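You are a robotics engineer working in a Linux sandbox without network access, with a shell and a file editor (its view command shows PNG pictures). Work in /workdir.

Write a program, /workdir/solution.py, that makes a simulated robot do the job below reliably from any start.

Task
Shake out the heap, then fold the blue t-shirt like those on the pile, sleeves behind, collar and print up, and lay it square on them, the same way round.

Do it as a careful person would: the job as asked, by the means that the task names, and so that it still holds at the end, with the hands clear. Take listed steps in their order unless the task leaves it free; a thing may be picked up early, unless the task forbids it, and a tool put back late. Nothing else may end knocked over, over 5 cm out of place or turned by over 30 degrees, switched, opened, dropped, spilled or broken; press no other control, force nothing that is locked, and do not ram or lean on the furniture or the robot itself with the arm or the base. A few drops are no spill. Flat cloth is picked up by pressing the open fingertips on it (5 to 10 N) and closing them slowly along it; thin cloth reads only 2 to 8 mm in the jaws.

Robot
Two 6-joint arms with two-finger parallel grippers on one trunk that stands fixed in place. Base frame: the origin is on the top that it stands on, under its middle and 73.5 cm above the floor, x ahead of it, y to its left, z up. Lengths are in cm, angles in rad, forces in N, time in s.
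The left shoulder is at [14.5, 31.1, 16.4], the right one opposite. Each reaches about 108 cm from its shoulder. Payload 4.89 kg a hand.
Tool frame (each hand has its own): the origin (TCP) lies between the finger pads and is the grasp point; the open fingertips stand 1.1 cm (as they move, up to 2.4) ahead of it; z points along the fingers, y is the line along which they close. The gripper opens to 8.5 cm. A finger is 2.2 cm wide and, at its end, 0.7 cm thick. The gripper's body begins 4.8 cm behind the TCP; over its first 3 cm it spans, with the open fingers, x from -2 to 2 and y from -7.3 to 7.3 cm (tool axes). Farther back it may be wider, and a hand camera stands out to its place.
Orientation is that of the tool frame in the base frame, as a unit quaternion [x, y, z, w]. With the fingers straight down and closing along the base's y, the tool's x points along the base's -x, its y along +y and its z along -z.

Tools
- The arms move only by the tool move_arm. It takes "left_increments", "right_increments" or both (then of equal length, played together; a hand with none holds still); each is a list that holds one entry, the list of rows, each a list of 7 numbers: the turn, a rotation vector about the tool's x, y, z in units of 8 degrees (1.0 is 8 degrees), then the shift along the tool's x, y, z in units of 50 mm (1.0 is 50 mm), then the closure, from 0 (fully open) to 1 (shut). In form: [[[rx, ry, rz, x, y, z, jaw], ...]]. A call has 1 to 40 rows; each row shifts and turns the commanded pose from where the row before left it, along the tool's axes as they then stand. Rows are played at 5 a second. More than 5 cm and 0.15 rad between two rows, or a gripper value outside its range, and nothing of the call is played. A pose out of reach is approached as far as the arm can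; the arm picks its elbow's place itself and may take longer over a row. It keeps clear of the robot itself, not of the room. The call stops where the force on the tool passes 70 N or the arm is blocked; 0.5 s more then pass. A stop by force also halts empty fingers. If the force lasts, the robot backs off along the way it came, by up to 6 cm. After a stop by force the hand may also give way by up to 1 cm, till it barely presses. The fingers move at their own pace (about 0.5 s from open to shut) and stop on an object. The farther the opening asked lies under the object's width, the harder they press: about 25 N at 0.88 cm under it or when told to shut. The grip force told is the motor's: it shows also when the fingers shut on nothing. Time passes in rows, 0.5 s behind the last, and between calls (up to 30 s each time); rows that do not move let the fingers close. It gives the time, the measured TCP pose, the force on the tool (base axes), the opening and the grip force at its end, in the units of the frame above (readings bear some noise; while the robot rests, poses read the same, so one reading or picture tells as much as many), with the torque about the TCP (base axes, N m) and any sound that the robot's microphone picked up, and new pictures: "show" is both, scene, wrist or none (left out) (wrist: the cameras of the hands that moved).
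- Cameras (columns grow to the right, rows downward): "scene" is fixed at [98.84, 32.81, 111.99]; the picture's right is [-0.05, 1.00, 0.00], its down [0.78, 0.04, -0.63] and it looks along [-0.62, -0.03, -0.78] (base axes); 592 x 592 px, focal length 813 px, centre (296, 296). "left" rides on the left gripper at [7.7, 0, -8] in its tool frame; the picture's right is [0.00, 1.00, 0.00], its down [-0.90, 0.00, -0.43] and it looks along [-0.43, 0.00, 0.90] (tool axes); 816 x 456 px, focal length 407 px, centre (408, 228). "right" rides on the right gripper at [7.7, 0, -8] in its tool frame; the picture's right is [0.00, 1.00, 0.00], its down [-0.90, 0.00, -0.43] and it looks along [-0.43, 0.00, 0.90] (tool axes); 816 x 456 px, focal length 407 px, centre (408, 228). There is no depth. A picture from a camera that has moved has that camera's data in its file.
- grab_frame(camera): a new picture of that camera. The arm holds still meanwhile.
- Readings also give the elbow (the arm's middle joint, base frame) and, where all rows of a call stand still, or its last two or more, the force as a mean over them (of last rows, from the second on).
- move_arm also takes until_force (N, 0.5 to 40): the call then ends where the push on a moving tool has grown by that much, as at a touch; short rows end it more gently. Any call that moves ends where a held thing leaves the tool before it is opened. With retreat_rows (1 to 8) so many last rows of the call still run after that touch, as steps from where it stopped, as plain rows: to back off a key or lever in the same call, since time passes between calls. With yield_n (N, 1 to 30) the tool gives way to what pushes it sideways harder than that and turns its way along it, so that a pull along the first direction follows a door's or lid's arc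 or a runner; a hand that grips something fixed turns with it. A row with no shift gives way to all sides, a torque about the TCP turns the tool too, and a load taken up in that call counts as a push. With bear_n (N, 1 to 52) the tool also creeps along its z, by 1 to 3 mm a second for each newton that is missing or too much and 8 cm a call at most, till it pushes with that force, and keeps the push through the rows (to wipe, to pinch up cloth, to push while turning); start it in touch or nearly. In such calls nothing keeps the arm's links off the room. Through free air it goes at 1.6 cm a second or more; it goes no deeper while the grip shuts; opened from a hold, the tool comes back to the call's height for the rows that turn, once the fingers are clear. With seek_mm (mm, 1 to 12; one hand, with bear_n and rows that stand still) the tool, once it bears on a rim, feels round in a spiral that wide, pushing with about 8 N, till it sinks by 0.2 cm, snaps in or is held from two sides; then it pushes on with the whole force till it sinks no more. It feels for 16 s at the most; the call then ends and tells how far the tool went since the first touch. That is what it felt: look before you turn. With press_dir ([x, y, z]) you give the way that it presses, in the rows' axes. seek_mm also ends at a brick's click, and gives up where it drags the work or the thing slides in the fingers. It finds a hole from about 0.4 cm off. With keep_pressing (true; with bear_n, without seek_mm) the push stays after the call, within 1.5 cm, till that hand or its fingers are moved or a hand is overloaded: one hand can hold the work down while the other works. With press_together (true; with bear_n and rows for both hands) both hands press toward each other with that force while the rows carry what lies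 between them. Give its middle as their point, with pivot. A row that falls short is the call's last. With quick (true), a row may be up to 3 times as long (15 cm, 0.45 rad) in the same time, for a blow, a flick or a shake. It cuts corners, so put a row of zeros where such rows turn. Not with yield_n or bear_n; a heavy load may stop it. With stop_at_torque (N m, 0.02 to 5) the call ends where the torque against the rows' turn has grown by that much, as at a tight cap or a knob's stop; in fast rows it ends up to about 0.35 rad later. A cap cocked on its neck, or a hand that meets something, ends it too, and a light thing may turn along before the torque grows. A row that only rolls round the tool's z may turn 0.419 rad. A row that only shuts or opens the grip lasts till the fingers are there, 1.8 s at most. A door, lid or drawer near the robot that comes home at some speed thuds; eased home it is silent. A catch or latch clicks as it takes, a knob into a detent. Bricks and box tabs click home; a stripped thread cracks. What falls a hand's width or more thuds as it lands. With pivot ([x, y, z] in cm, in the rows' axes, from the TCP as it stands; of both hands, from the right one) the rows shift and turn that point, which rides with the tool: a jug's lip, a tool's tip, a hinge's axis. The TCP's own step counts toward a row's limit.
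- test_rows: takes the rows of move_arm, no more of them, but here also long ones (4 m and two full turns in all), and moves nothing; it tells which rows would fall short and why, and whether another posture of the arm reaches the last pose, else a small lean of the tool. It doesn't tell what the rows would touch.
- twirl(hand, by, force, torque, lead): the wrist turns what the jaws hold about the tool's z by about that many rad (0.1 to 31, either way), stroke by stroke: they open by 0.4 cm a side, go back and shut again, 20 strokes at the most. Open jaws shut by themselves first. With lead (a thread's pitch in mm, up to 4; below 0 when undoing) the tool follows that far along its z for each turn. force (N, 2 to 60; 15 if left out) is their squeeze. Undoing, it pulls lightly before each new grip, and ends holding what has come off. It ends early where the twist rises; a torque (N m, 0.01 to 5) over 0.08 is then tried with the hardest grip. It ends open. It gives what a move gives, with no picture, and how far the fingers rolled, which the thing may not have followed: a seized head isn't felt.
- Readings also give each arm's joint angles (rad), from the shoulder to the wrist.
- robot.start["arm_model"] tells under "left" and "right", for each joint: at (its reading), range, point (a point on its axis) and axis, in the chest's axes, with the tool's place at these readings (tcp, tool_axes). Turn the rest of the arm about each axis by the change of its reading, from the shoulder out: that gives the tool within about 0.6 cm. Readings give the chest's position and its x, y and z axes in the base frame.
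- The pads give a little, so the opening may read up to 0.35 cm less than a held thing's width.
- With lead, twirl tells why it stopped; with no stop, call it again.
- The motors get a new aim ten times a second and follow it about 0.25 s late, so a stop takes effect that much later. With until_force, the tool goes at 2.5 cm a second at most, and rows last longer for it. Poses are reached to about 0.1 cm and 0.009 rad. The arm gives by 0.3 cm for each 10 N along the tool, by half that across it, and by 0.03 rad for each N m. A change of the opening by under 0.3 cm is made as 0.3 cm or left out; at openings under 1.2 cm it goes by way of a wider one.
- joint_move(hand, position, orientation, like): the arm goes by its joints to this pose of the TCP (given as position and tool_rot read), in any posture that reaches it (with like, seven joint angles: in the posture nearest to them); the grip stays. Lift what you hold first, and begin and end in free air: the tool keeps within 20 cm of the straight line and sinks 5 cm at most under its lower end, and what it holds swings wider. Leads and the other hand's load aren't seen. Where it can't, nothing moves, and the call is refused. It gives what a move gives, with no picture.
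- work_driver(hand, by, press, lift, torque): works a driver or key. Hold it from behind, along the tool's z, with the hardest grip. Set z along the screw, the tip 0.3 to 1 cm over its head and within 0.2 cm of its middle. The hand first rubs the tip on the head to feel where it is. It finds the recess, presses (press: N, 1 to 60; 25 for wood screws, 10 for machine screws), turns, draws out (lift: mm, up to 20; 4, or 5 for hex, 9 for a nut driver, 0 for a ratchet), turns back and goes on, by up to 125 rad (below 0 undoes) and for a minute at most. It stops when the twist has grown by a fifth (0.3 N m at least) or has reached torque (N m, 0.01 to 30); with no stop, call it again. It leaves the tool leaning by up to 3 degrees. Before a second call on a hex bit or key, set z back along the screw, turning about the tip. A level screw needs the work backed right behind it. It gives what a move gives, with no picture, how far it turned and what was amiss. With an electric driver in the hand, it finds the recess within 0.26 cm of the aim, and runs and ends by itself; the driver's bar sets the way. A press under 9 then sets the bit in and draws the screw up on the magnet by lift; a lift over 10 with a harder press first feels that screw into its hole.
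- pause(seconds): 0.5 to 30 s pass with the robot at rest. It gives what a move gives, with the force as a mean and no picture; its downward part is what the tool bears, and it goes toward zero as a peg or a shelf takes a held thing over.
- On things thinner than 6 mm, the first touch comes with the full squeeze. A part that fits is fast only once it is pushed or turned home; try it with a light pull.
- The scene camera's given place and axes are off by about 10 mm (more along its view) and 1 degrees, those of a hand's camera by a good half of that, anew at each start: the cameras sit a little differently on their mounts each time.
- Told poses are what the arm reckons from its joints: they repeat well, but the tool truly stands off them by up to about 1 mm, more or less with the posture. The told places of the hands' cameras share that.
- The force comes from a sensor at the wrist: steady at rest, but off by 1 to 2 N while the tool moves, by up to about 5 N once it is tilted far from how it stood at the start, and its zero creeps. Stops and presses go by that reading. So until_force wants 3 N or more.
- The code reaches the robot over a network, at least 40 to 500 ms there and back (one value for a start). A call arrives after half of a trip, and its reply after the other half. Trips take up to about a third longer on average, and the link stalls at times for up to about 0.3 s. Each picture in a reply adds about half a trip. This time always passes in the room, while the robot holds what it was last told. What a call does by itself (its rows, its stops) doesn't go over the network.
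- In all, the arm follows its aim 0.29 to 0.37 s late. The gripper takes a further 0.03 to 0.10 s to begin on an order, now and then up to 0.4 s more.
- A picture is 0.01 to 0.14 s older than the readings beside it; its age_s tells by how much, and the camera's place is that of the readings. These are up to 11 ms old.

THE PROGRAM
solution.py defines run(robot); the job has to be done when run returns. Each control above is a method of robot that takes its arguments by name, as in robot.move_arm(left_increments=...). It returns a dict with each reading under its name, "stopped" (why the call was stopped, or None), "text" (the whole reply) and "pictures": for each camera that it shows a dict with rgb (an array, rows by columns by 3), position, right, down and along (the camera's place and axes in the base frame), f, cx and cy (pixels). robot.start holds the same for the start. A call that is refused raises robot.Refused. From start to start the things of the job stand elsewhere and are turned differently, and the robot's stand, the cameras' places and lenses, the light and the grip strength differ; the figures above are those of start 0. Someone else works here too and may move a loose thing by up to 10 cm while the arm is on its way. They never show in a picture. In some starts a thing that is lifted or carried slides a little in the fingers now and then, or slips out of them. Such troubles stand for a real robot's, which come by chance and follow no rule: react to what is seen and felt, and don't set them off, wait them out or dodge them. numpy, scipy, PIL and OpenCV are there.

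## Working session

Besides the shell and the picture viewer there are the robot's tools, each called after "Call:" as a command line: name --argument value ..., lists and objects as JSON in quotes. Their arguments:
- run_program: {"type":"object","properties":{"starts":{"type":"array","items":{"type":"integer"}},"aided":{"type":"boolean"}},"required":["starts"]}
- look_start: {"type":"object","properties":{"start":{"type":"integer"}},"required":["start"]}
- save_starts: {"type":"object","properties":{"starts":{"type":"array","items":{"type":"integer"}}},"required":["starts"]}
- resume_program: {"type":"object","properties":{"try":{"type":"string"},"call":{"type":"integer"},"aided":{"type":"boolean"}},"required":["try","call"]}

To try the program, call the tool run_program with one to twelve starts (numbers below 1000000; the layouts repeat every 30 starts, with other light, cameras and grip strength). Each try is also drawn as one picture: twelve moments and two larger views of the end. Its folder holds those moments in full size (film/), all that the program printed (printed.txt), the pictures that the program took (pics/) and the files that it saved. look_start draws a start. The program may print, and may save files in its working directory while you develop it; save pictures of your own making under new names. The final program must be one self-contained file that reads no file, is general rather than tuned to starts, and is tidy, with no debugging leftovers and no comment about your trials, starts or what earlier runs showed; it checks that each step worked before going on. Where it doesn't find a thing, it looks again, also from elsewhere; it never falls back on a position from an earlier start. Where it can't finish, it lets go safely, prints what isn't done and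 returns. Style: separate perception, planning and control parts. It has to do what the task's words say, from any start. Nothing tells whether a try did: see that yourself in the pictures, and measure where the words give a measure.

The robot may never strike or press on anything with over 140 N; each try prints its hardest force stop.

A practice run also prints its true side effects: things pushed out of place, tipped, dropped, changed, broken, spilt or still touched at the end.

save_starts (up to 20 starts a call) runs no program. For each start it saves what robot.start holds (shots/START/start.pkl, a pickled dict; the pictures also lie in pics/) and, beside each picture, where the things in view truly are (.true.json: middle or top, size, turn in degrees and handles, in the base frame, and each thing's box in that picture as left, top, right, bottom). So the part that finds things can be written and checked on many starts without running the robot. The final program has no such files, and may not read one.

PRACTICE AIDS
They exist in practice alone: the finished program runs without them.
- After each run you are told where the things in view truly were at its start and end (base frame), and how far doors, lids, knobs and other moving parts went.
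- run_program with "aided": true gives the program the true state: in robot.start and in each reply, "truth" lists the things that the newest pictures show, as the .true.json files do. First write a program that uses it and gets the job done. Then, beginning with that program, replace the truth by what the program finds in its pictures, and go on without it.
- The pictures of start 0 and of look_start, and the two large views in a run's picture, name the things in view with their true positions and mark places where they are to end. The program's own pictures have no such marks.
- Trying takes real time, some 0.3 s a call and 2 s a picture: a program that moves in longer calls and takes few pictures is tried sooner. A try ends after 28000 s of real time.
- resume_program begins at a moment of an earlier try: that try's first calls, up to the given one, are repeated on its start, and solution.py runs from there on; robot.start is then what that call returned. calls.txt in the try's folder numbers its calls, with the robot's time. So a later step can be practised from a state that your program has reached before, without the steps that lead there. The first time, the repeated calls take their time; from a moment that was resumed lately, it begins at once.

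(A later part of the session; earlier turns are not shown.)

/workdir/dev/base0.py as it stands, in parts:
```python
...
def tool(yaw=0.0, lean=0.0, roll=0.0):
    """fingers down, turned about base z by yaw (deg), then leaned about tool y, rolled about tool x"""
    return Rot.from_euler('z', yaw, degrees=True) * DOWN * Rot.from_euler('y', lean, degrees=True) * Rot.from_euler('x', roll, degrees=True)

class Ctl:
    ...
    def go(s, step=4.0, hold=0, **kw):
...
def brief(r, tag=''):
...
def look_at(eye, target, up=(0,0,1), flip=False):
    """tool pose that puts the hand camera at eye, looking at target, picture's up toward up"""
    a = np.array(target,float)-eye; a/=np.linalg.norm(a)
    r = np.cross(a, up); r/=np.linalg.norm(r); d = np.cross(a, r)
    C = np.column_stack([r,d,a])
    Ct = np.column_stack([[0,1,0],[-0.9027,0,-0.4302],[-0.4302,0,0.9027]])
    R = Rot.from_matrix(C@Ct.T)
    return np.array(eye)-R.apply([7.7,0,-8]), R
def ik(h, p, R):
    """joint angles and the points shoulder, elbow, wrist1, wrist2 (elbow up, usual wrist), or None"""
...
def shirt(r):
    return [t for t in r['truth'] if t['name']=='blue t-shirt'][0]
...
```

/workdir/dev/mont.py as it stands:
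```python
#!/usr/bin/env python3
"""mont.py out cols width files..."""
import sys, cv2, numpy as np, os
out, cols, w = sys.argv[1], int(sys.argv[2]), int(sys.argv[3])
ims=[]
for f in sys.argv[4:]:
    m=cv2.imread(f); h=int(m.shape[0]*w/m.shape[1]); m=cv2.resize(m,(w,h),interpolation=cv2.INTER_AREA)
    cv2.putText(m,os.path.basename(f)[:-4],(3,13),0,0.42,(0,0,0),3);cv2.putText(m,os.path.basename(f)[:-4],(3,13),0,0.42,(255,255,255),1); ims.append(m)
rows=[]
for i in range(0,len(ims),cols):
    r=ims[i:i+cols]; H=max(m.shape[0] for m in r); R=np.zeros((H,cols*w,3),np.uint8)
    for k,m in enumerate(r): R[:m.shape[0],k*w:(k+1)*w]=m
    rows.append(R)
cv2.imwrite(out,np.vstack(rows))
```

Call:
run_program --starts '[0,2,20,27]' --aided true

```text
start 0: the program ran to its end; ended at 16 s after 6 calls; force stops 0; side effects: stamped tee is still touched; picture: runs/006_start0/film.png
truly, at the start (base frame, cm): blue t-shirt middle [25.3, 23.1, 3.0], its own corners (two of the hem, then the upper outer ends) [[24.5, 30.2, 0.2], [25.1, 24.7, 0.1], [15.1, 19.5, 0.1], [32.8, 29.1, 0.1]], the middle of its top edge [22.6, 14.5, 0.4], 20% lying open; folded blue t-shirt middle [29.4, -18.4, 3.7], turned 68.0 degrees
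truly, at the end (base frame, cm): blue t-shirt middle [38.7, 21.0, 55.0], its own corners (two of the hem, then the upper outer ends) [[36.4, 24.1, 45.2], [36.2, 18.9, 39.4], [43.3, 19.2, 37.9], [37.5, 24.5, 67.7]], the middle of its top edge [44.3, 24.1, 50.0], 10% lying open; folded blue t-shirt middle [29.4, -18.4, 3.7], turned 68.0 degrees; folded blue t-shirt middle [28.5, -18.8, 1.6], turned 66.0 degrees; small grey board middle [28.7, -18.7, 0.3], turned 67.0 degrees
start wall 1798355117.6975522
 t=4.2 wall=5 | L [32.75, 29.1, 24.98] F[-0.3, 0.5, 0.2] w8.52 g0.0 | R [31.28, -15.92, 37.54] F[2.7, -4.2, 0.5] w8.52 g0.0
      own [[24.5, 30.2, 0.2], [25.1, 24.7, 0.1], [15.1, 19.5, 0.1], [32.8, 29.1, 0.1]] neck [22.6, 14.5, 0.4] open 0.2 top 9.8 
above t=5.5 wall=6 | L [32.03, 28.44, 11.95] F[-0.3, -0.4, 0.2] w4.52 g0.0 | R [31.26, -15.93, 37.56] F[3.0, -4.1, 0.5] w8.52 g0.2
      own [[24.5, 30.2, 0.2], [25.1, 24.7, 0.1], [15.1, 19.5, 0.1], [32.8, 29.1, 0.1]] neck [22.6, 14.5, 0.4] open 0.2 top 9.8 
near t=6.9 wall=13 | L [32.05, 28.49, 3.25] F[-0.7, -0.5, 2.1] w4.56 g0.7 | R [31.27, -15.94, 37.56] F[2.8, -3.9, 0.5] w8.52 g0.1
      own [[24.4, 30.3, 0.2], [25.1, 24.7, 0.1], [15.2, 19.3, 0.1], [32.9, 29.1, 0.1]] neck [22.6, 14.4, 0.5] open 0.2 top 8.5 
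pinch t=11.0 wall=68 | L [32.1, 28.5, 3.26] F[-0.2, 0.5, 7.0] w0.44 g25.1 | R [31.26, -15.93, 37.56] F[2.7, -4.0, 0.7] w8.52 g0.0
      own [[24.4, 30.4, 0.2], [25.1, 24.7, 0.1], [15.7, 18.7, 0.1], [33.2, 29.3, 0.1]] neck [23.3, 14.5, 0.5] open 0.2 top 7.9 
lift t=13.8 wall=106 | L [33.96, 21.98, 39.79] F[0.0, -0.3, -0.8] w0.4 g24.8 | R [31.26, -15.93, 37.56] F[2.8, -3.9, 0.5] w8.52 g0.0
      own [[31.0, 24.5, 15.6], [32.3, 20.2, 9.5], [39.2, 18.6, 7.2], [34.4, 24.4, 37.1]] neck [38.6, 24.8, 18.3] open 0.11 top 38.3 
high t=16.1 wall=132 | L [36.02, 22.06, 69.96] F[0.1, -0.5, -0.1] w0.36 g24.8 | R [31.26, -15.92, 37.66] F[2.6, -3.5, 0.2] w8.52 g0.2
      own [[36.6, 24.1, 45.2], [36.4, 18.8, 39.4], [43.6, 19.1, 38.0], [37.5, 24.5, 67.7]] neck [44.3, 24.0, 50.0] open 0.1 top 69.4 
end wall 1798355250.1288087

start 2: the program ran to its end; ended at 15 s after 6 calls; force stops 0; side effects: stamped tee is still touched; picture: runs/006_start2/film.png
truly, at the start (base frame, cm): blue t-shirt middle [22.7, 24.9, 3.0], its own corners (two of the hem, then the upper outer ends) [[23.5, 17.8, 0.2], [22.9, 23.3, 0.1], [32.9, 28.5, 0.1], [15.2, 18.9, 0.1]], the middle of its top edge [25.4, 33.5, 0.4], 20% lying open; folded blue t-shirt middle [28.5, -9.3, 3.7], turned 81.0 degrees; folded blue t-shirt middle [27.5, -9.0, 1.6], turned 78.0 degrees; small grey board middle [27.9, -9.6, 0.3], turned 80.0 degrees
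truly, at the end (base frame, cm): blue t-shirt middle [37.8, 22.2, 43.4], its own corners (two of the hem, then the upper outer ends) [[35.1, 20.5, 23.0], [42.8, 17.1, 38.4], [38.6, 23.2, 67.6], [39.8, 25.6, 23.3]], the middle of its top edge [42.2, 18.1, 45.7], 11% lying open; folded blue t-shirt middle [28.5, -9.3, 3.7], turned 81.0 degrees; folded blue t-shirt middle [27.5, -9.0, 1.6], turned 78.0 degrees; small grey board middle [27.9, -9.6, 0.3], turned 80.0 degrees
start wall 1798355129.1579459
 t=4.2 wall=5 | L [32.9, 28.5, 24.99] F[-0.2, 0.1, -0.1] w8.5 g0.1 | R [31.29, -15.86, 37.66] F[6.3, -5.8, -1.2] w8.5 g0.1
      own [[23.5, 17.8, 0.2], [22.9, 23.3, 0.1], [32.9, 28.5, 0.1], [15.2, 18.9, 0.1]] neck [25.4, 33.5, 0.4] open 0.2 top 9.8 
above t=5.4 wall=7 | L [31.88, 28.07, 11.98] F[-0.1, -0.4, 0.5] w4.51 g0.0 | R [31.27, -15.84, 37.64] F[6.3, -6.0, -1.7] w8.5 g0.0
      own [[23.5, 17.8, 0.2], [22.9, 23.3, 0.1], [32.9, 28.5, 0.1], [15.2, 18.9, 0.1]] neck [25.4, 33.5, 0.4] open 0.2 top 9.8 
near t=6.9 wall=17 | L [32.04, 28.22, 3.11] F[0.1, -0.1, 0.9] w4.51 g0.7 | R [31.28, -15.84, 37.63] F[6.3, -6.0, -1.6] w8.5 g0.2
      own [[23.5, 17.8, 0.2], [22.9, 23.3, 0.1], [32.9, 28.5, 0.1], [15.2, 18.9, 0.1]] neck [25.5, 33.6, 0.4] open 0.2 top 8.6 
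pinch t=10.1 wall=55 | L [32.02, 28.18, 2.92] F[-1.2, -0.1, 6.9] w0.28 g25.4 | R [31.27, -15.84, 37.64] F[6.2, -6.1, -1.5] w8.5 g0.1
      own [[23.9, 17.8, 0.2], [24.1, 23.7, 0.1], [32.6, 29.0, 0.1], [15.2, 18.9, 0.1]] neck [26.1, 34.2, 0.4] open 0.21 top 8.0 
lift t=12.8 wall=88 | L [33.87, 21.82, 39.8] F[0.6, 0.4, -1.2] w0.28 g25.1 | R [31.28, -15.84, 37.64] F[6.3, -6.0, -1.4] w8.5 g0.0
      own [[26.4, 17.4, 0.2], [36.6, 25.2, 7.8], [35.0, 23.1, 37.3], [19.8, 24.0, 0.1]] neck [37.0, 24.1, 14.4] open 0.15 top 38.1 
high t=15.1 wall=110 | L [36.06, 22.05, 70.05] F[0.4, 0.2, -1.5] w0.28 g24.9 | R [31.27, -15.84, 37.64] F[6.3, -6.0, -1.6] w8.5 g0.0
      own [[35.1, 21.0, 23.1], [41.9, 16.5, 38.3], [38.6, 23.2, 67.6], [40.3, 25.3, 23.3]] neck [42.5, 17.7, 45.8] open 0.11 top 68.7 
end wall 1798355238.9917653

start 20: the program ran to its end; ended at 17 s after 6 calls; force stops 0; side effects: stamped tee is still touched; picture: runs/006_start20/film.png
truly, at the start (base frame, cm): blue t-shirt middle [30.3, 3.1, 3.0], its own corners (two of the hem, then the upper outer ends) [[29.5, 10.2, 0.2], [30.1, 4.7, 0.1], [20.1, -0.5, 0.1], [37.8, 9.1, 0.1]], the middle of its top edge [27.6, -5.5, 0.4], 20% lying open; folded blue t-shirt middle [34.5, -46.8, 3.7], turned 75.0 degrees
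truly, at the end (base frame, cm): blue t-shirt middle [35.8, 6.3, 21.3], its own corners (two of the hem, then the upper outer ends) [[33.1, 10.1, 11.6], [31.6, 5.0, 5.6], [39.6, 3.8, 3.6], [36.1, 9.2, 33.9]], the middle of its top edge [41.5, 9.3, 15.9], 11% lying open; folded blue t-shirt middle [34.5, -46.8, 3.7], turned 75.0 degrees; folded blue t-shirt middle [33.6, -46.8, 1.6], turned 73.0 degrees; small grey board middle [33.9, -47.1, 0.3], turned 74.0 degrees
start wall 1798355117.3461337
 t=4.2 wall=4 | L [37.73, 9.05, 25.0] F[-0.3, 0.1, 0.0] w8.52 g0.0 | R [31.29, -27.92, 37.66] F[0.0, 2.9, 1.6] w8.52 g0.0
      own [[29.5, 10.2, 0.2], [30.1, 4.7, 0.1], [20.1, -0.5, 0.1], [37.8, 9.1, 0.1]] neck [27.6, -5.5, 0.4] open 0.2 top 9.8 
above t=5.5 wall=6 | L [37.11, 8.5, 12.06] F[0.1, 0.3, 0.3] w4.52 g0.1 | R [31.28, -27.91, 37.64] F[0.1, 2.9, 2.1] w8.52 g0.0
      own [[29.5, 10.2, 0.2], [30.1, 4.7, 0.1], [20.1, -0.5, 0.1], [37.8, 9.1, 0.1]] neck [27.6, -5.5, 0.4] open 0.2 top 9.8 
near t=6.9 wall=13 | L [37.05, 8.47, 3.18] F[0.1, 0.1, 3.3] w4.56 g0.2 | R [31.27, -27.91, 37.64] F[0.1, 2.9, 2.0] w8.52 g0.1
      own [[29.4, 10.3, 0.2], [30.1, 4.7, 0.1], [20.2, -0.7, 0.1], [37.9, 9.1, 0.1]] neck [27.6, -5.6, 0.5] open 0.2 top 8.5 
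pinch t=10.6 wall=62 | L [36.99, 8.4, 3.25] F[-1.6, -0.3, 8.8] w0.76 g22.1 | R [31.27, -27.91, 37.64] F[0.1, 3.0, 1.8] w8.52 g0.1
      own [[29.4, 10.3, 0.2], [30.1, 4.7, 0.1], [20.9, -1.5, 0.1], [37.4, 8.8, 0.1]] neck [28.5, -5.4, 0.5] open 0.2 top 8.0 
STOPPED stopped in row 10 (left hand): the arm was blocked (forearm on something outside); the commanded pose is now the measured one
lift t=14.3 wall=117 | L [34.82, 8.56, 33.4] F[0.2, 0.1, -0.8] w0.52 g30.6 | R [31.28, -27.9, 37.64] F[-0.5, 2.6, 2.3] w8.52 g0.1
      own [[32.3, 11.0, 8.5], [30.8, 5.8, 2.6], [39.0, 5.0, 0.5], [35.6, 10.2, 30.7]] neck [40.6, 10.4, 12.6] open 0.11 top 32.2 stopped in row 10 (left hand): the arm was blocked (forearm on something outside); the commanded pose is now the measured one
STOPPED stopped in row 3 (left hand): the arm was blocked (forearm on something outside); the commanded pose is now the measured one
high t=16.4 wall=141 | L [35.2, 7.58, 36.57] F[0.6, -0.1, -0.8] w0.52 g31.1 | R [31.28, -27.9, 37.64] F[-0.4, 3.0, 2.5] w8.52 g0.0
      own [[33.0, 9.9, 11.6], [31.5, 4.8, 5.6], [39.6, 3.9, 3.6], [36.1, 9.2, 33.9]] neck [41.4, 9.4, 15.9] open 0.11 top 35.4 stopped in row 3 (left hand): the arm was blocked (forearm on something outside); the commanded pose is now the measured one
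end wall 1798355258.1039646

start 27: the program ran to its end; ended at 22 s after 6 calls; force stops 0; side effects: stamped tee is still touched; picture: runs/006_start27/film.png
truly, at the start (base frame, cm): blue t-shirt middle [27.7, 4.9, 3.0], its own corners (two of the hem, then the upper outer ends) [[28.5, -2.2, 0.2], [27.9, 3.3, 0.1], [37.9, 8.5, 0.1], [20.2, -1.1, 0.1]], the middle of its top edge [30.4, 13.5, 0.4], 20% lying open; folded blue t-shirt middle [35.0, -41.3, 3.7], turned 120.0 degrees; folded blue t-shirt middle [34.4, -41.8, 1.6], turned 117.0 degrees; small grey board middle [34.8, -42.0, 0.3], turned 119.0 degrees
truly, at the end (base frame, cm): blue t-shirt middle [35.2, 6.9, 17.6], its own corners (two of the hem, then the upper outer ends) [[39.5, 14.4, 18.8], [37.8, 13.5, 22.9], [34.8, 9.1, 32.7], [30.2, -2.8, 0.4]], the middle of its top edge [32.2, 15.3, 11.5], 17% lying open; folded blue t-shirt middle [35.0, -41.3, 3.7], turned 120.0 degrees; folded blue t-shirt middle [34.4, -41.8, 1.6], turned 117.0 degrees; small grey board middle [34.8, -42.0, 0.3], turned 119.0 degrees
start wall 1798355116.1996849
 t=4.2 wall=5 | L [37.81, 8.54, 25.01] F[0.2, 0.4, 0.3] w8.51 g0.0 | R [31.29, -27.83, 37.68] F[4.0, 0.8, 0.3] w8.51 g0.0
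      own [[28.5, -2.2, 0.2], [27.9, 3.3, 0.1], [37.9, 8.5, 0.1], [20.2, -1.1, 0.1]] neck [30.4, 13.5, 0.4] open 0.2 top 9.8 
above t=5.8 wall=6 | L [37.02, 8.06, 12.05] F[0.1, 0.1, 0.4] w4.51 g0.1 | R [31.27, -27.81, 37.66] F[4.1, 0.6, 0.5] w8.51 g0.0
      own [[28.5, -2.2, 0.2], [27.9, 3.3, 0.1], [37.9, 8.5, 0.1], [20.2, -1.1, 0.1]] neck [30.4, 13.5, 0.4] open 0.2 top 9.8 
near t=7.3 wall=13 | L [36.91, 8.22, 3.1] F[-0.3, -0.3, 1.1] w4.51 g0.2 | R [31.27, -27.81, 37.66] F[4.1, 0.6, 0.5] w8.51 g0.1
      own [[28.5, -2.2, 0.2], [27.9, 3.3, 0.1], [37.9, 8.5, 0.1], [20.2, -1.1, 0.1]] neck [30.5, 13.6, 0.4] open 0.2 top 8.5 
pinch t=15.2 wall=111 | L [36.94, 8.17, 2.87] F[-1.0, -0.8, 6.8] w0.29 g12.3 | R [31.26, -27.81, 37.66] F[4.0, 0.6, 0.5] w8.51 g0.1
      own [[28.9, -2.2, 0.2], [28.9, 3.6, 0.1], [37.4, 9.4, 0.1], [20.2, -1.1, 0.1]] neck [30.9, 14.1, 0.4] open 0.21 top 8.1 
STOPPED stopped in row 10 (left hand): the arm was blocked (forearm on something outside); the commanded pose is now the measured one
lift t=18.9 wall=149 | L [34.77, 8.51, 33.27] F[1.2, 0.3, -0.3] w0.24 g11.9 | R [31.27, -27.8, 37.66] F[4.1, 0.7, 0.3] w8.51 g0.0
      own [[39.3, 15.4, 15.9], [37.4, 14.4, 20.1], [34.4, 10.2, 29.8], [26.0, -2.2, 0.7]] neck [31.7, 17.2, 9.2] open 0.19 top 32.4 stopped in row 10 (left hand): the arm was blocked (forearm on something outside); the commanded pose is now the measured one
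STOPPED stopped in row 3 (left hand): the arm was blocked; the commanded pose is now the measured one
high t=21.1 wall=168 | L [35.1, 7.5, 36.16] F[0.3, 0.0, 0.4] w0.24 g11.2 | R [31.27, -27.81, 37.66] F[4.1, 0.8, 0.3] w8.51 g0.1
      own [[39.1, 14.5, 18.8], [37.5, 13.5, 22.9], [34.7, 9.1, 32.7], [30.2, -2.8, 0.4]] neck [31.7, 15.1, 11.5] open 0.17 top 35.2 stopped in row 3 (left hand): the arm was blocked; the commanded pose is now the measured one
end wall 1798355284.150035
```

```bash
cd /workdir; ls runs/006_start20/pics runs/006_start20/film| tr '\n' ' '; dev/mont.py /tmp/m.png 2 700 runs/006_start20/pics/*6_scene.png runs/006_start27/pics/*6_scene.png  runs/006_start20/pics/*6_right.png runs/006_start2/pics/*6_right.png; cd dev; python3 - <<'EOF'
from base0 import *
np.set_printoptions(precision=2, suppress=True)
print(ik('left',[34.82, 8.56, 33.4],tool(0,-16)))
print(ik('left',[35.1, 7.5, 36.16],tool(0,-20)))
EOF
```

```text
runs/006_start20/film: 00_0s.png 01_0s.png 02_6s.png 03_6s.png 04_6s.png 05_11s.png 06_11s.png 07_16s.png 08_16s.png 09_16s.png 10_17s.png 11_17s.png  runs/006_start20/pics: 000_left.json 000_left.png 000_right.json 000_right.png 000_scene.json 000_scene.png 007_left.json 007_left.png 008_left.json 008_left.png 008_right.json 008_right.png 008_scene.json 008_scene.png (array([ 0.65, -0.26,  1.91,  1.87,  1.74,  0.63]), [array([-2.3 , 30.97, 16.4 ]), array([-3.23, 48.07, 57.44]), array([28.  , 24.57, 54.43]), array([28.15,  8.56, 56.66])])
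(array([ 0.69, -0.26,  1.86,  1.88,  1.79,  0.66]), [array([-2.77, 31.35, 16.4 ]), array([-2.78, 48.32, 57.5 ]), array([27.46, 23.42, 56.2 ]), array([26.82,  7.5 , 58.9 ])])[ WARN:0@0.007] global loadsave.cpp:275 findDecoder imread_('runs/006_start20/pics/*6_scene.png'): can't open/read file: check file path/integrity
Traceback (most recent call last):
  File "/workdir/dev/mont.py", line 7, in <module>
    m=cv2.imread(f); h=int(m.shape[0]*w/m.shape[1]); m=cv2.resize(m,(w,h),interpolation=cv2.INTER_AREA)
                           ^^^^^^^
AttributeError: 'NoneType' object has no attribute 'shape'
```

```bash
cd /workdir; dev/mont.py /tmp/m.png 2 700 runs/006_start20/pics/*8_scene.png runs/006_start27/pics/*8_scene.png  runs/006_start20/pics/*8_right.png runs/006_start2/pics/*_right.png
```

```text
(no output)
```

View /tmp/m.png

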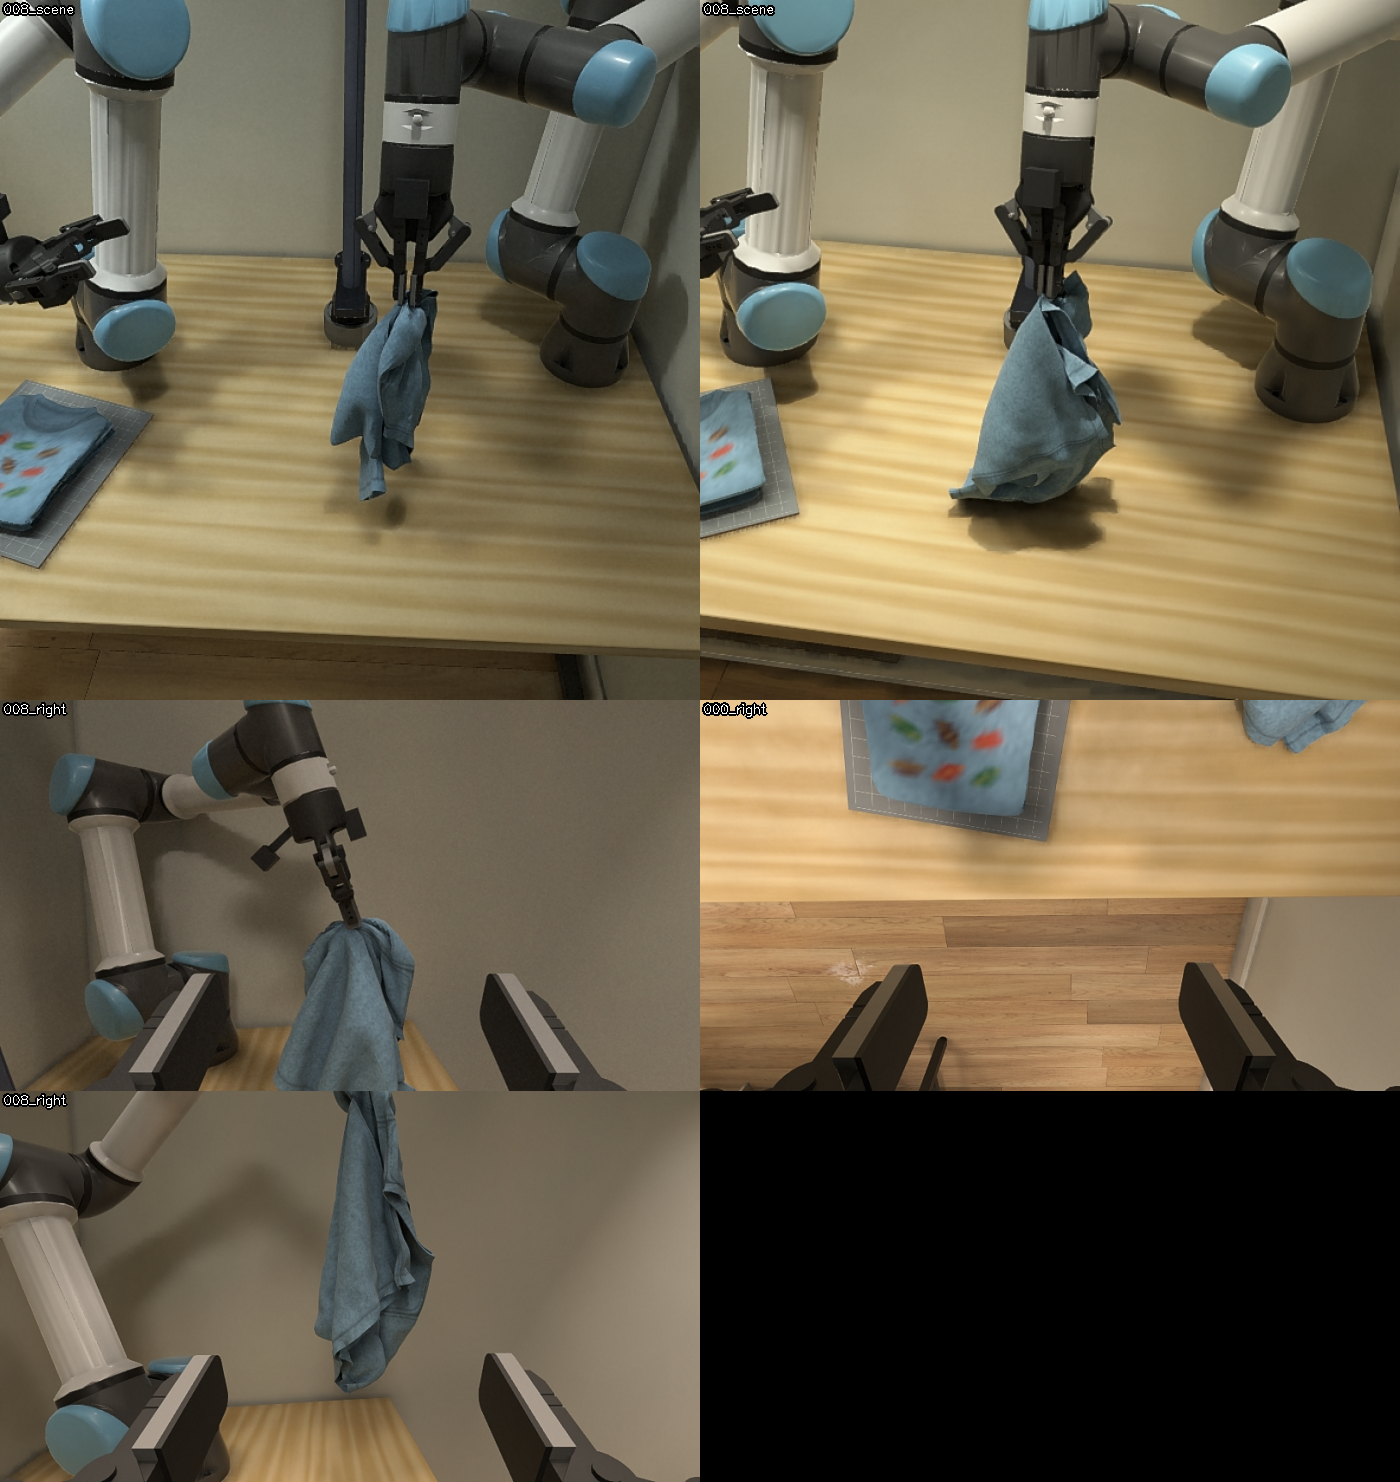

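```bash
cd /workdir; cat dev/base0.py > solution.py; cat >> solution.py <<'EOF'
def run(robot):
    c = Ctl(robot)
    p,R = look_at(np.array([30,-45,50.]), [15,0,60])
    r=c.go(step=4.9, left=([40,45,45],tool(0,-40)), right=([35,-35,45],tool(0,-40)), show='wrist')
    r=c.go(step=4.9, right=(p,R), show='wrist'); print(r['right_position'], r['right_joint angles'], r['stopped'])
    p,R = look_at(np.array([45,-45,60.]), [15,0,85])
    r=c.go(step=4.9, right=(p,R), show='wrist'); print(r['right_position'], r['right_joint angles'], r['stopped'])
    print(r['text'])
    print(robot.test_rows(right_increments=[[[0,0,0,0,0,8,0]]]))
EOF
```

```text
(no output)
```

Call:
run_program --starts '[2,6]'

```text
start 2: the program ran to its end; ended at 10 s after 4 calls; force stops 0; side effects: none; picture: runs/007_start2/film.png
truly, at the start (base frame, cm): blue t-shirt middle [22.7, 24.9, 3.0], its own corners (two of the hem, then the upper outer ends) [[23.5, 17.8, 0.2], [22.9, 23.3, 0.1], [32.9, 28.5, 0.1], [15.2, 18.9, 0.1]], the middle of its top edge [25.4, 33.5, 0.4], 20% lying open; folded blue t-shirt middle [28.5, -9.3, 3.7], turned 81.0 degrees; folded blue t-shirt middle [27.5, -9.0, 1.6], turned 78.0 degrees; small grey board middle [27.9, -9.6, 0.3], turned 80.0 degrees
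truly, at the end (base frame, cm): blue t-shirt middle [22.7, 24.9, 3.0], its own corners (two of the hem, then the upper outer ends) [[23.5, 17.8, 0.2], [22.9, 23.3, 0.1], [32.9, 28.5, 0.1], [15.2, 18.9, 0.1]], the middle of its top edge [25.4, 33.5, 0.4], 20% lying open
STOPPED stopped in row 8 (right hand): the arm was blocked; the commanded pose is now the measured one
[26.55, -34.59, 48.77] [-0.871, -0.084, 0.0, 2.101, -0.241, 1.272, -0.236] None
[38.89, -35.76, 61.2] [-0.483, 0.234, 0.0, 1.573, -0.698, 1.258, -0.4] None
time_s: 9.4
left_position: [39.18, 46.88, 41.59]
left_tool_rot: [-0.003, 0.963, -0.001, 0.268]
left_wrist_force: [0.6, 0.0, 0.1]
left_torque: [-0.05, 0.11, -0.02]
left_width: 8.5
left_finger_force: 0.1
left_joint angles: [-0.915, -0.787, 0.0, 2.033, 1.6, 1.15, -0.833]
left_elbow: [-11.8, 17.7, 46.4]
right_position: [38.89, -35.76, 61.2]
right_tool_rot: [-0.161, -0.303, -0.445, 0.827]
right_wrist_force: [5.7, -3.7, -0.9]
right_torque: [-0.28, -0.53, 0.11]
right_width: 8.5
right_finger_force: 0.1
right_joint angles: [-0.483, 0.234, 0.0, 1.573, -0.698, 1.258, -0.4]
right_elbow: [14.99, -45.91, 57.81]
right joints allow a turn about the tool's z of: [3.316, -2.618]
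chest position: [0.01, 0.0, 16.38]
chest axes: [[1.0, 0.0002, 0.0], [-0.0002, 1.0, 0.0], [0.0, 0.0, 1.0]]
hardest press of base, trunk or arm so far: 79 N
stops so far: 1
{'stopped': None, 'text': 'right hand would fall short: row 1 (row 1: joint 4 at its end (1 is at the shoulder); short by 18.1 cm and 0.0 rad; another posture of the arm reaches the last pose)', 'right hand would fall short': 'row 1 (row 1: joint 4 at its end (1 is at the shoulder); short by 18.1 cm and 0.0 rad; another posture of the arm reaches the last pose)', 'pictures': {}}

start 6: the program ran to its end; ended at 11 s after 4 calls; force stops 0; side effects: pressed on wally- with the arm or base; picture: runs/007_start6/film.png
truly, at the start (base frame, cm): blue t-shirt middle [25.3, 23.1, 3.0], its own corners (two of the hem, then the upper outer ends) [[24.5, 30.2, 0.2], [25.1, 24.7, 0.1], [15.1, 19.5, 0.1], [32.8, 29.1, 0.1]], the middle of its top edge [22.6, 14.5, 0.4], 20% lying open; folded blue t-shirt middle [33.6, -15.8, 3.7], turned 93.0 degrees; folded blue t-shirt middle [32.4, -16.4, 1.6], turned 90.0 degrees; small grey board middle [33.1, -16.3, 0.3], turned 92.0 degrees
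truly, at the end (base frame, cm): blue t-shirt middle [25.3, 23.1, 3.0], its own corners (two of the hem, then the upper outer ends) [[24.5, 30.2, 0.2], [25.1, 24.7, 0.1], [15.1, 19.5, 0.1], [32.8, 29.1, 0.1]], the middle of its top edge [22.6, 14.5, 0.4], 20% lying open
STOPPED stopped in row 10 (right hand): the arm was blocked; the commanded pose is now the measured one
[26.53, -34.44, 48.67] [-0.866, -0.082, 0.0, 2.105, -0.239, 1.271, -0.244] None
[38.89, -35.81, 61.27] [-0.483, 0.234, 0.0, 1.567, -0.7, 1.262, -0.394] None
time_s: 10.6
left_position: [41.38, 46.33, 42.49]
left_tool_rot: [-0.002, 0.958, 0.003, 0.288]
left_wrist_force: [-0.3, -0.7, 1.6]
left_torque: [0.07, 0.11, 0.1]
left_width: 8.52
left_finger_force: 0.1
left_joint angles: [-0.829, -0.745, 0.0, 2.033, 1.714, 1.157, -0.733]
left_elbow: [-12.99, 20.29, 47.7]
right_position: [38.89, -35.81, 61.27]
right_tool_rot: [-0.16, -0.303, -0.443, 0.828]
right_wrist_force: [-3.6, 1.1, 0.2]
right_torque: [0.19, 0.51, -0.19]
right_width: 8.52
right_finger_force: 0.1
right_joint angles: [-0.483, 0.234, 0.0, 1.567, -0.7, 1.262, -0.394]
right_elbow: [15.11, -46.01, 57.71]
right joints allow a turn about the tool's z of: [3.316, -2.618]
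chest position: [-0.0, -0.01, 16.4]
chest axes: [[1.0, 0.0002, 0.0], [-0.0002, 1.0, 0.0], [0.0, 0.0, 1.0]]
hardest press of base, trunk or arm so far: 172 N
stops so far: 1
{'stopped': None, 'text': 'right hand would fall short: row 1 (row 1: joint 4 at its end (1 is at the shoulder); short by 18.2 cm and 0.0 rad; another posture of the arm reaches the last pose)', 'right hand would fall short': 'row 1 (row 1: joint 4 at its end (1 is at the shoulder); short by 18.2 cm and 0.0 rad; another posture of the arm reaches the last pose)', 'pictures': {}}
```

```bash
cd /workdir; ls runs/007_start2/pics runs/007_start6/pics | grep png | tr '\n' ' '; dev/mont.py /tmp/m.png 2 700 runs/007_start2/pics/00[1-9]_right.png runs/007_start6/pics/00[1-9]_left.png; cd dev; python3 - <<'EOF'
from base0 import *
np.set_printoptions(precision=2, suppress=True)
for t in np.linspace(0,1,11):
    p=np.array([47.18, 4.95, 28.98])*(1-t)+t*np.array([35,-35,45])
    print(t,ik('right',p,tool(0,-40*t)))
EOF
cat ../runs/007_start6/calls.txt
```

```text
000_left.png 000_right.png 000_scene.png 001_left.png 001_right.png 002_right.png 004_right.png 000_left.png 000_right.png 000_scene.png 001_left.png 001_right.png 002_right.png 004_right.png 0.0 (array([0.63, 0.29, 1.39, 1.67, 1.57, 0.63]), [array([ -2.18, -30.89,  16.4 ]), array([ 15.25, -34.32,  57.17]), array([ 46.65, -11.21,  53.18]), array([47.18,  4.95, 53.18])])
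0.1 (array([0.61, 0.17, 1.51, 1.73, 1.61, 0.61]), [array([ -1.88, -30.67,  16.4 ]), array([ 11.34, -37.43,  58.32]), array([ 43.33, -15.17,  54.15]), array([44.27,  0.95, 54.72])])
0.2 (array([0.58, 0.05, 1.62, 1.79, 1.65, 0.57]), [array([ -1.52, -30.43,  16.4 ]), array([  7.25, -40.35,  58.86]), array([ 39.97, -19.1 ,  54.98]), array([41.38, -3.04, 56.15])])
0.30000000000000004 (array([ 0.54, -0.07,  1.72,  1.83,  1.68,  0.53]), [array([ -1.06, -30.15,  16.4 ]), array([  2.98, -42.99,  58.79]), array([ 36.55, -22.98,  55.66]), array([38.49, -7.04, 57.46])])
0.4 (array([ 0.49, -0.19,  1.81,  1.87,  1.7 ,  0.47]), [array([ -0.49, -29.82,  16.4 ]), array([ -1.5 , -45.2 ,  58.12]), array([ 33.05, -26.8 ,  56.2 ]), array([ 35.64, -11.03,  58.65])])
0.5 (array([ 0.43, -0.31,  1.89,  1.9 ,  1.71,  0.41]), [array([  0.27, -29.45,  16.4 ]), array([ -6.2 , -46.8 ,  56.83]), array([ 29.45, -30.52,  56.59]), array([ 32.81, -15.02,  59.73])])
0.6000000000000001 (array([ 0.35, -0.44,  1.96,  1.92,  1.71,  0.32]), [array([  1.29, -29.03,  16.4 ]), array([-11.11, -47.47,  54.92]), array([ 25.69, -34.11,  56.84]), array([ 30.03, -19.02,  60.7 ])])
0.7000000000000001 (array([ 0.24, -0.56,  2.01,  1.93,  1.68,  0.21]), [array([  2.73, -28.59,  16.4 ]), array([-16.15, -46.68,  52.37]), array([ 21.67, -37.46,  56.97]), array([ 27.29, -23.02,  61.56])])
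0.8 (array([ 0.08, -0.69,  2.06,  1.93,  1.61,  0.07]), [array([  4.86, -28.25,  16.4 ]), array([-21.06, -43.54,  49.14]), array([ 17.2 , -40.37,  57.03]), array([ 24.61, -27.01,  62.32])])
0.9 (array([-0.16, -0.83,  2.09,  1.88,  1.48, -0.13]), [array([  8.2 , -28.38,  16.4 ]), array([-24.87, -36.32,  45.07]), array([ 11.95, -42.25,  57.15]), array([ 21.99, -31.  ,  62.98])])
1.0 (array([-0.6 , -1.  ,  2.08,  1.69,  1.2 , -0.49]), [array([ 13.84, -30.64,  16.4 ]), array([-23.  , -21.12,  39.41]), array([  5.46, -40.77,  57.86]), array([ 19.44, -35.  ,  63.54])])
1 3.1 s move_arm
2 8.6 s move_arm
3 10.6 s move_arm
4 11.3 s test_rows
```

View /tmp/m.png

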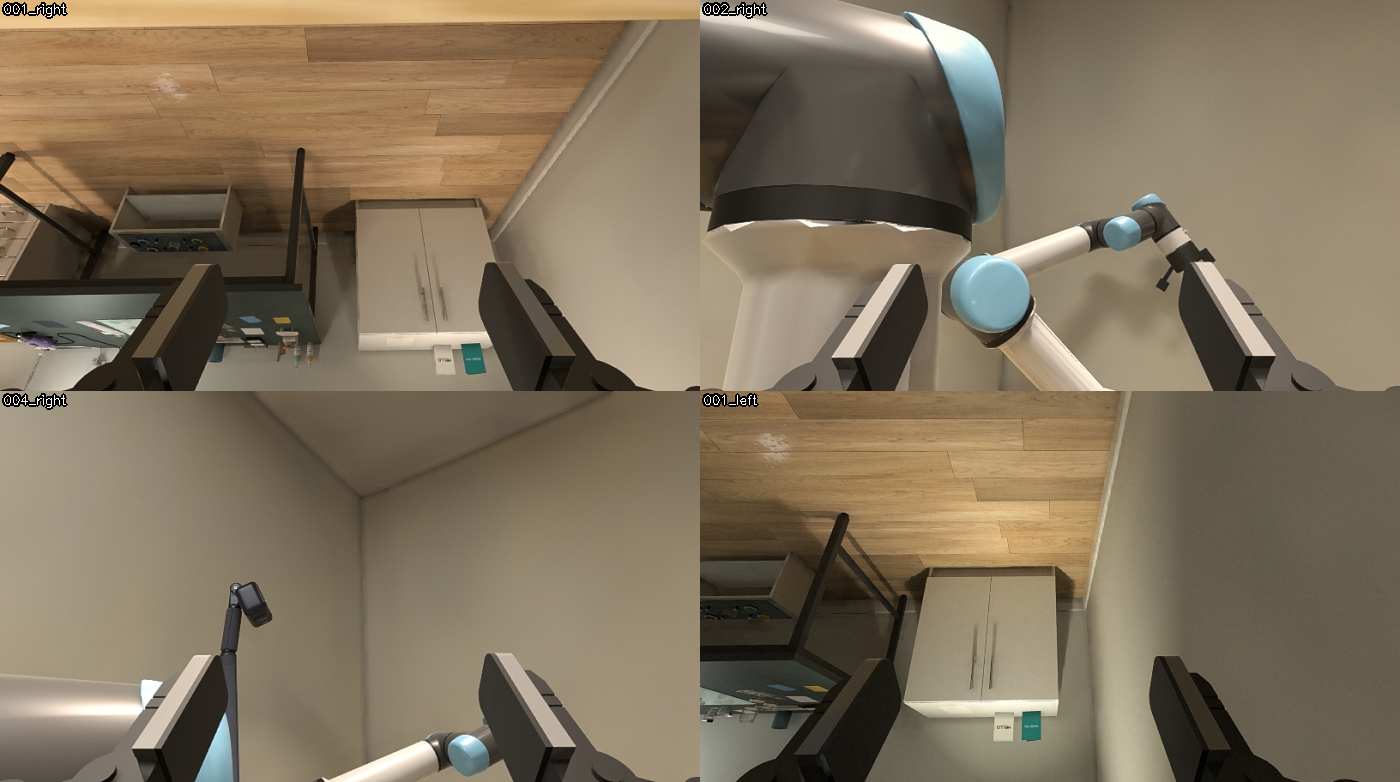

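```bash
cd /workdir; cat > dev/cam.py <<'EOF'
import json, numpy as np, cv2
def load(path):
    p = json.load(open(path[:-4]+'.json'))
    for k in ('position','right','down','along'): p[k] = np.array(p[k], float)
    p['rgb'] = cv2.imread(path)[:, :, ::-1].copy()
    return p
def ray(p, u, v):
    return p['along'] + (u-p['cx'])/p['f']*p['right'] + (v-p['cy'])/p['f']*p['down']
def hit(p, u, v, axis=2, val=0.0):
    d = ray(p,u,v); return p['position'] + d*(val-p['position'][axis])/d[axis]
def ortho(p, z=0.5, x=(-5,65), y=(-20,70), s=8):
    X, Y = np.meshgrid(np.arange(x[0],x[1],1/s), np.arange(y[0],y[1],1/s), indexing='ij')
    D = np.stack([X,Y,np.full_like(X,z)],-1)-p['position']
    w = D@p['along']
    u = (D@p['right'])/w*p['f']+p['cx']; v=(D@p['down'])/w*p['f']+p['cy']
    return cv2.remap(p['rgb'], u.astype(np.float32), v.astype(np.float32), cv2.INTER_CUBIC)
def grid(im, x=(-5,65), y=(-20,70), s=8):
    im = im.copy()
    for a in range(-100,100,10):
        if x[0]<=a<x[1]:
            for b in range(-100,100,10):
                if y[0]<=b<y[1]: cv2.drawMarker(im,(int((b-y[0])*s),int((a-x[0])*s)),(255,0,0),cv2.MARKER_CROSS,5)
            cv2.putText(im,str(a),(0,int((a-x[0])*s)+4),0,0.4,(255,255,0),1)
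        if y[0]<=a<y[1]: cv2.putText(im,str(a),(int((a-y[0])*s)-6,10),0,0.4,(255,255,0),1)
    return im
EOF
cd dev; python3 - <<'EOF'
from cam import *
np.set_printoptions(precision=1, suppress=True)
p=load('../runs/007_start2/pics/004_right.png')
k=816/700
for u,v in ((236,588),(262,620),(230,660),(235,770)): print(hit(p,u*k,(v-391)*k,1,0))
p=load('../shots/0/pics/000_scene.png')
for u,v in ((110,0),(130,200),(300,152),(100,144),(570,450),(550,300),(300,540)): print(hit(p,u,v,1,0),hit(p,u,v))
p=load('../shots/20/pics/000_scene.png')
for u,v in ((400,218),(580,400),(300,535)): print(hit(p,u,v))
EOF
cat >> base0.py <<'EOF'
def clearance(h, p, R, back=-22.0, side=53.0):
    s = ik(h, p, R)
    if s is None: return -99, 'reach'
    q, (S, E, W1, W2) = s
    lo = np.array([-2.9,-1.6,0.15,-1.1,0.2,-3.0]); hi = np.array([2.9,1.9,2.8,4.7,2.9,3.0])
    if (q<lo).any() or (q>hi).any(): return -50, f'joint {q.round(2)}'
    n = (S-[6, -42 if h=='right' else 42, 16.4])/13.8
    pts = [(E-5*n,6),(E+19*n,6),(W1-4*n,4.5),(W1+12.7*n,4.5),(W2-5*R.apply([0,0,1]),4.5),(p+R.apply([8,0,-9]),3),(p+R.apply([0,5,-6]),2.5),(p+R.apply([0,-5,-6]),2.5)]
    best=(99,'')
    for i,(a,r) in enumerate(pts):
        best=min(best,(a[0]-back-r,f'back{i}'),(side-a[1]-r,f'side{i}'),(a[2]-r,f'table{i}'))
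    return best
_play = Ctl.play
def play(s, paths, **kw):
    for h,P in paths.items():
        w = min(clearance(h,np.asarray(q,float),Q,*getattr(s,'walls',(-27,73))) for q,Q,j in P)
        if w[0] < 1: print('WARN', h, w)
    return _play(s, paths, **kw)
Ctl.play = play
def aim(heading, dip, roll=0.0):
    """fingers toward heading (deg from +x), dip below level (90 = straight down); camera on top at roll 0"""
    return tool(heading+180, 90-dip)*Rot.from_euler('z', roll, degrees=True)
EOF
python3 - <<'EOF'
from base0 import *
np.set_printoptions(precision=2, suppress=True)
print(aim(63,0).as_matrix())
print(clearance('right',np.array([40,25,25.]),aim(63,0),-27,73))
print(ik('right',np.array([40,25,25.]),aim(63,0)))
print(ik('right',*look_at(np.array([30,-26,42.]), [36,22,38])))
for d in (0,30,60,90): print(d,ik('right',np.array([40,0,50.]),aim(70,d))[0],ik('right',np.array([40,0,50.]),aim(70,d,180))[0])
EOF
```

```text
[-15.4   0.   91.6]
[-5.8  0.  82.3]
[-13.8   0.   75.3]
[-8.2  0.  55.9]
[-6.8  0.  46.8] [-82.7 -23.6   0. ]
[ 3.6  0.  16.6] [-13.   -5.7   0. ]
[-580.4    0.  -484. ] [-28.8  26.6   0. ]
[11.   0.  35.1] [-29.  -14.9   0. ]
[151.2   0.  207. ] [37.1 71.5  0. ]
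[174.2   0.  204.5] [ 7.6 72.5  0. ]
[ -680.2     0.  -1814.9] [53.6 30.9  0. ]
[-24.1  24.2   0. ]
[30.5 50.7  0. ]
[56.7  2.8  0. ]
[[-0.    0.89  0.45]
 [ 0.   -0.45  0.89]
 [ 1.    0.   -0.  ]]
(-50, 'joint [0.84 0.73 1.85 4.15 1.31 3.14]')
(array([0.84, 0.73, 1.85, 4.15, 1.31, 3.14]), [array([ -4.24, -32.75,  16.4 ]), array([ 24.42, -20.58,  48.16]), array([38.43, -5.08, 15.  ]), array([29.01,  3.44, 25.  ])])
(array([-0.47, -0.14,  2.33, -0.23,  0.49, -0.78]), [array([ 12.22, -29.68,  16.4 ]), array([  0.93, -38.66,  58.47]), array([ 29.42, -53.03,  35.7 ]), array([ 28.46, -38.32,  29.06])])
0 [ 0.21 -0.13  2.19  3.63  0.56  3.14] [ 0.21 -0.13  2.19  3.63  0.56 -0.  ]
30 [ 0.3  -0.33  1.95  2.42  0.81  2.56] [ 0.3  -0.33  1.95  2.42  0.81 -0.58]
60 [ 0.48 -0.16  1.51  1.75  1.23  2.47] [ 0.48 -0.16  1.51  1.75  1.23 -0.67]
90 [0.64 0.15 1.   1.16 1.57 2.56] [ 0.64  0.15  1.    1.16  1.57 -0.58]
```

```bash
cd /workdir; cat dev/base0.py > solution.py; cat >> solution.py <<'EOF'
def run(robot):
    c = Ctl(robot)
    brief(c.go(step=4.9, right=([42,-12,35],tool(45,0))))
    t = shirt(c.last); o = np.array(t['own_corners']); g = o[3]+[0,0,1.5]
    R = aim(60,25,180); z = R.apply([0,0,1])
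    brief(c.go(step=4.9, right=(g-25*z,R), show='wrist'))
    R = aim(60,10,180); z = R.apply([0,0,1])
    t = shirt(c.last); o = np.array(t['own_corners']); g = o[3]+[0,0,1.5]
    brief(c.go(step=4.9, right=(g-10*z,R), show='wrist'))
    brief(c.go(step=3, right=(g,R), show='wrist'))
    brief(c.go(right=(g,R,1.0), hold=1))
    brief(c.go(left=([38,36,50],tool(-90,-20)), right=([38,-4,50],tool(90,-40)), show='both'))
    brief(c.go(step=0.5,left=([38,44,50],tool(-90,-20)), until_force=4, show='both'))
EOF
```

```text
(no output)
```

Call:
resume_program --try "006_start2" --call 6 --aided true

```text
start 2: the program ran to its end; ended at 34 s after 7 calls; force stops 0; side effects: stamped tee is still touched; picture: runs/008_start2/film.png
truly, at the start (base frame, cm): blue t-shirt middle [22.7, 24.9, 3.0], its own corners (two of the hem, then the upper outer ends) [[23.5, 17.8, 0.2], [22.9, 23.3, 0.1], [32.9, 28.5, 0.1], [15.2, 18.9, 0.1]], the middle of its top edge [25.4, 33.5, 0.4], 20% lying open; folded blue t-shirt middle [28.5, -9.3, 3.7], turned 81.0 degrees; folded blue t-shirt middle [27.5, -9.0, 1.6], turned 78.0 degrees; small grey board middle [27.9, -9.6, 0.3], turned 80.0 degrees
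truly, at the end (base frame, cm): blue t-shirt middle [37.8, 17.1, 46.6], its own corners (two of the hem, then the upper outer ends) [[37.1, -7.8, 50.6], [41.6, 14.7, 39.5], [39.1, 41.5, 46.8], [37.8, -3.1, 47.8]], the middle of its top edge [40.2, 20.1, 40.0], 21% lying open
 t=19.9 wall=101 | L [36.06, 22.05, 70.01] F[0.7, 0.1, -1.1] w0.28 g24.8 | R [42.06, -12.01, 35.09] F[0.1, -0.3, -0.4] w8.5 g0.1
      own [[33.7, 20.2, 23.0], [43.2, 17.9, 38.3], [38.5, 23.2, 67.5], [38.0, 25.4, 23.2]] neck [42.2, 18.5, 45.5] open 0.11 top 68.6 
 t=22.4 wall=115 | L [36.06, 22.04, 70.01] F[0.8, 0.1, -1.3] w0.28 g24.5 | R [26.65, 5.8, 35.19] F[3.5, -6.1, -0.9] w8.5 g0.1
      own [[33.7, 20.1, 23.0], [43.3, 18.1, 38.3], [38.5, 23.2, 67.5], [37.9, 25.4, 23.2]] neck [42.2, 18.6, 45.5] open 0.11 top 68.6 
 t=23.9 wall=124 | L [36.06, 22.06, 69.99] F[0.3, 0.5, -1.1] w0.28 g24.9 | R [32.92, 16.93, 26.37] F[4.5, -6.9, -1.3] w8.5 g0.1
      own [[33.7, 20.0, 23.0], [43.4, 18.1, 38.3], [38.5, 23.3, 67.5], [37.9, 25.4, 23.1]] neck [42.2, 18.6, 45.5] open 0.11 top 68.6 
 t=25.4 wall=132 | L [36.06, 22.03, 69.99] F[0.5, 0.3, -1.2] w0.28 g24.7 | R [37.91, 25.45, 24.77] F[4.3, -6.7, -0.9] w8.5 g0.0
      own [[34.8, 22.9, 22.9], [42.1, 17.6, 38.1], [38.6, 23.2, 67.5], [39.9, 26.8, 23.4]] neck [41.7, 18.4, 45.5] open 0.1 top 68.6 
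 t=27.1 wall=141 | L [36.05, 22.03, 69.99] F[0.6, 0.2, -1.2] w0.28 g24.4 | R [37.91, 25.44, 24.73] F[4.4, -6.4, -1.0] w0.35 g5.1
      own [[35.4, 23.3, 22.6], [42.3, 18.3, 38.0], [38.5, 23.2, 67.5], [38.8, 27.0, 23.5]] neck [41.3, 18.4, 45.3] open 0.09 top 68.6 
 t=30.3 wall=173 | L [38.07, 35.96, 49.97] F[-0.4, -1.7, 0.4] w0.28 g24.9 | R [37.84, -3.98, 50.07] F[2.7, -2.4, -2.7] w0.32 g7.8
      own [[37.3, -8.2, 49.8], [41.7, 9.3, 40.4], [39.5, 35.2, 47.1], [37.8, -3.3, 48.0]] neck [41.5, 16.1, 37.9] open 0.24 top 54.1 
STOPPED stopped in row 16 (left hand): the force on the tool changed by as much as was asked; the commanded pose now lies on the row's line, as far along as the tool got
 t=34.2 wall=203 | L [37.93, 42.2, 49.99] F[-0.5, -4.3, 0.2] w0.28 g25.0 | R [37.85, -3.78, 49.93] F[2.9, 0.9, -2.5] w0.32 g8.3
      own [[37.1, -7.8, 50.6], [41.6, 14.7, 39.5], [39.1, 41.5, 46.8], [37.8, -3.1, 47.8]] neck [40.2, 20.1, 40.0] open 0.21 top 53.5 stopped in row 16 (left hand): the force on the tool changed by as much as was asked; the commanded pose now lies on the row's line, as far along as the tool got
```

```bash
cd /workdir; ls runs/008_start2/pics | grep png | tr '\n' ' '; P=runs/008_start2/pics; dev/mont.py /tmp/m.png 3 540 $(ls $P/*_right.png | tail -n 4 | head -3) $(ls $P/*_scene.png | tail -n 2) $(ls $P/*_left.png | tail -n 1)
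```

```text
009_left.png 009_right.png 009_scene.png 011_right.png 013_right.png 014_right.png 016_left.png 016_right.png 016_scene.png 017_left.png 017_scene.png 
```

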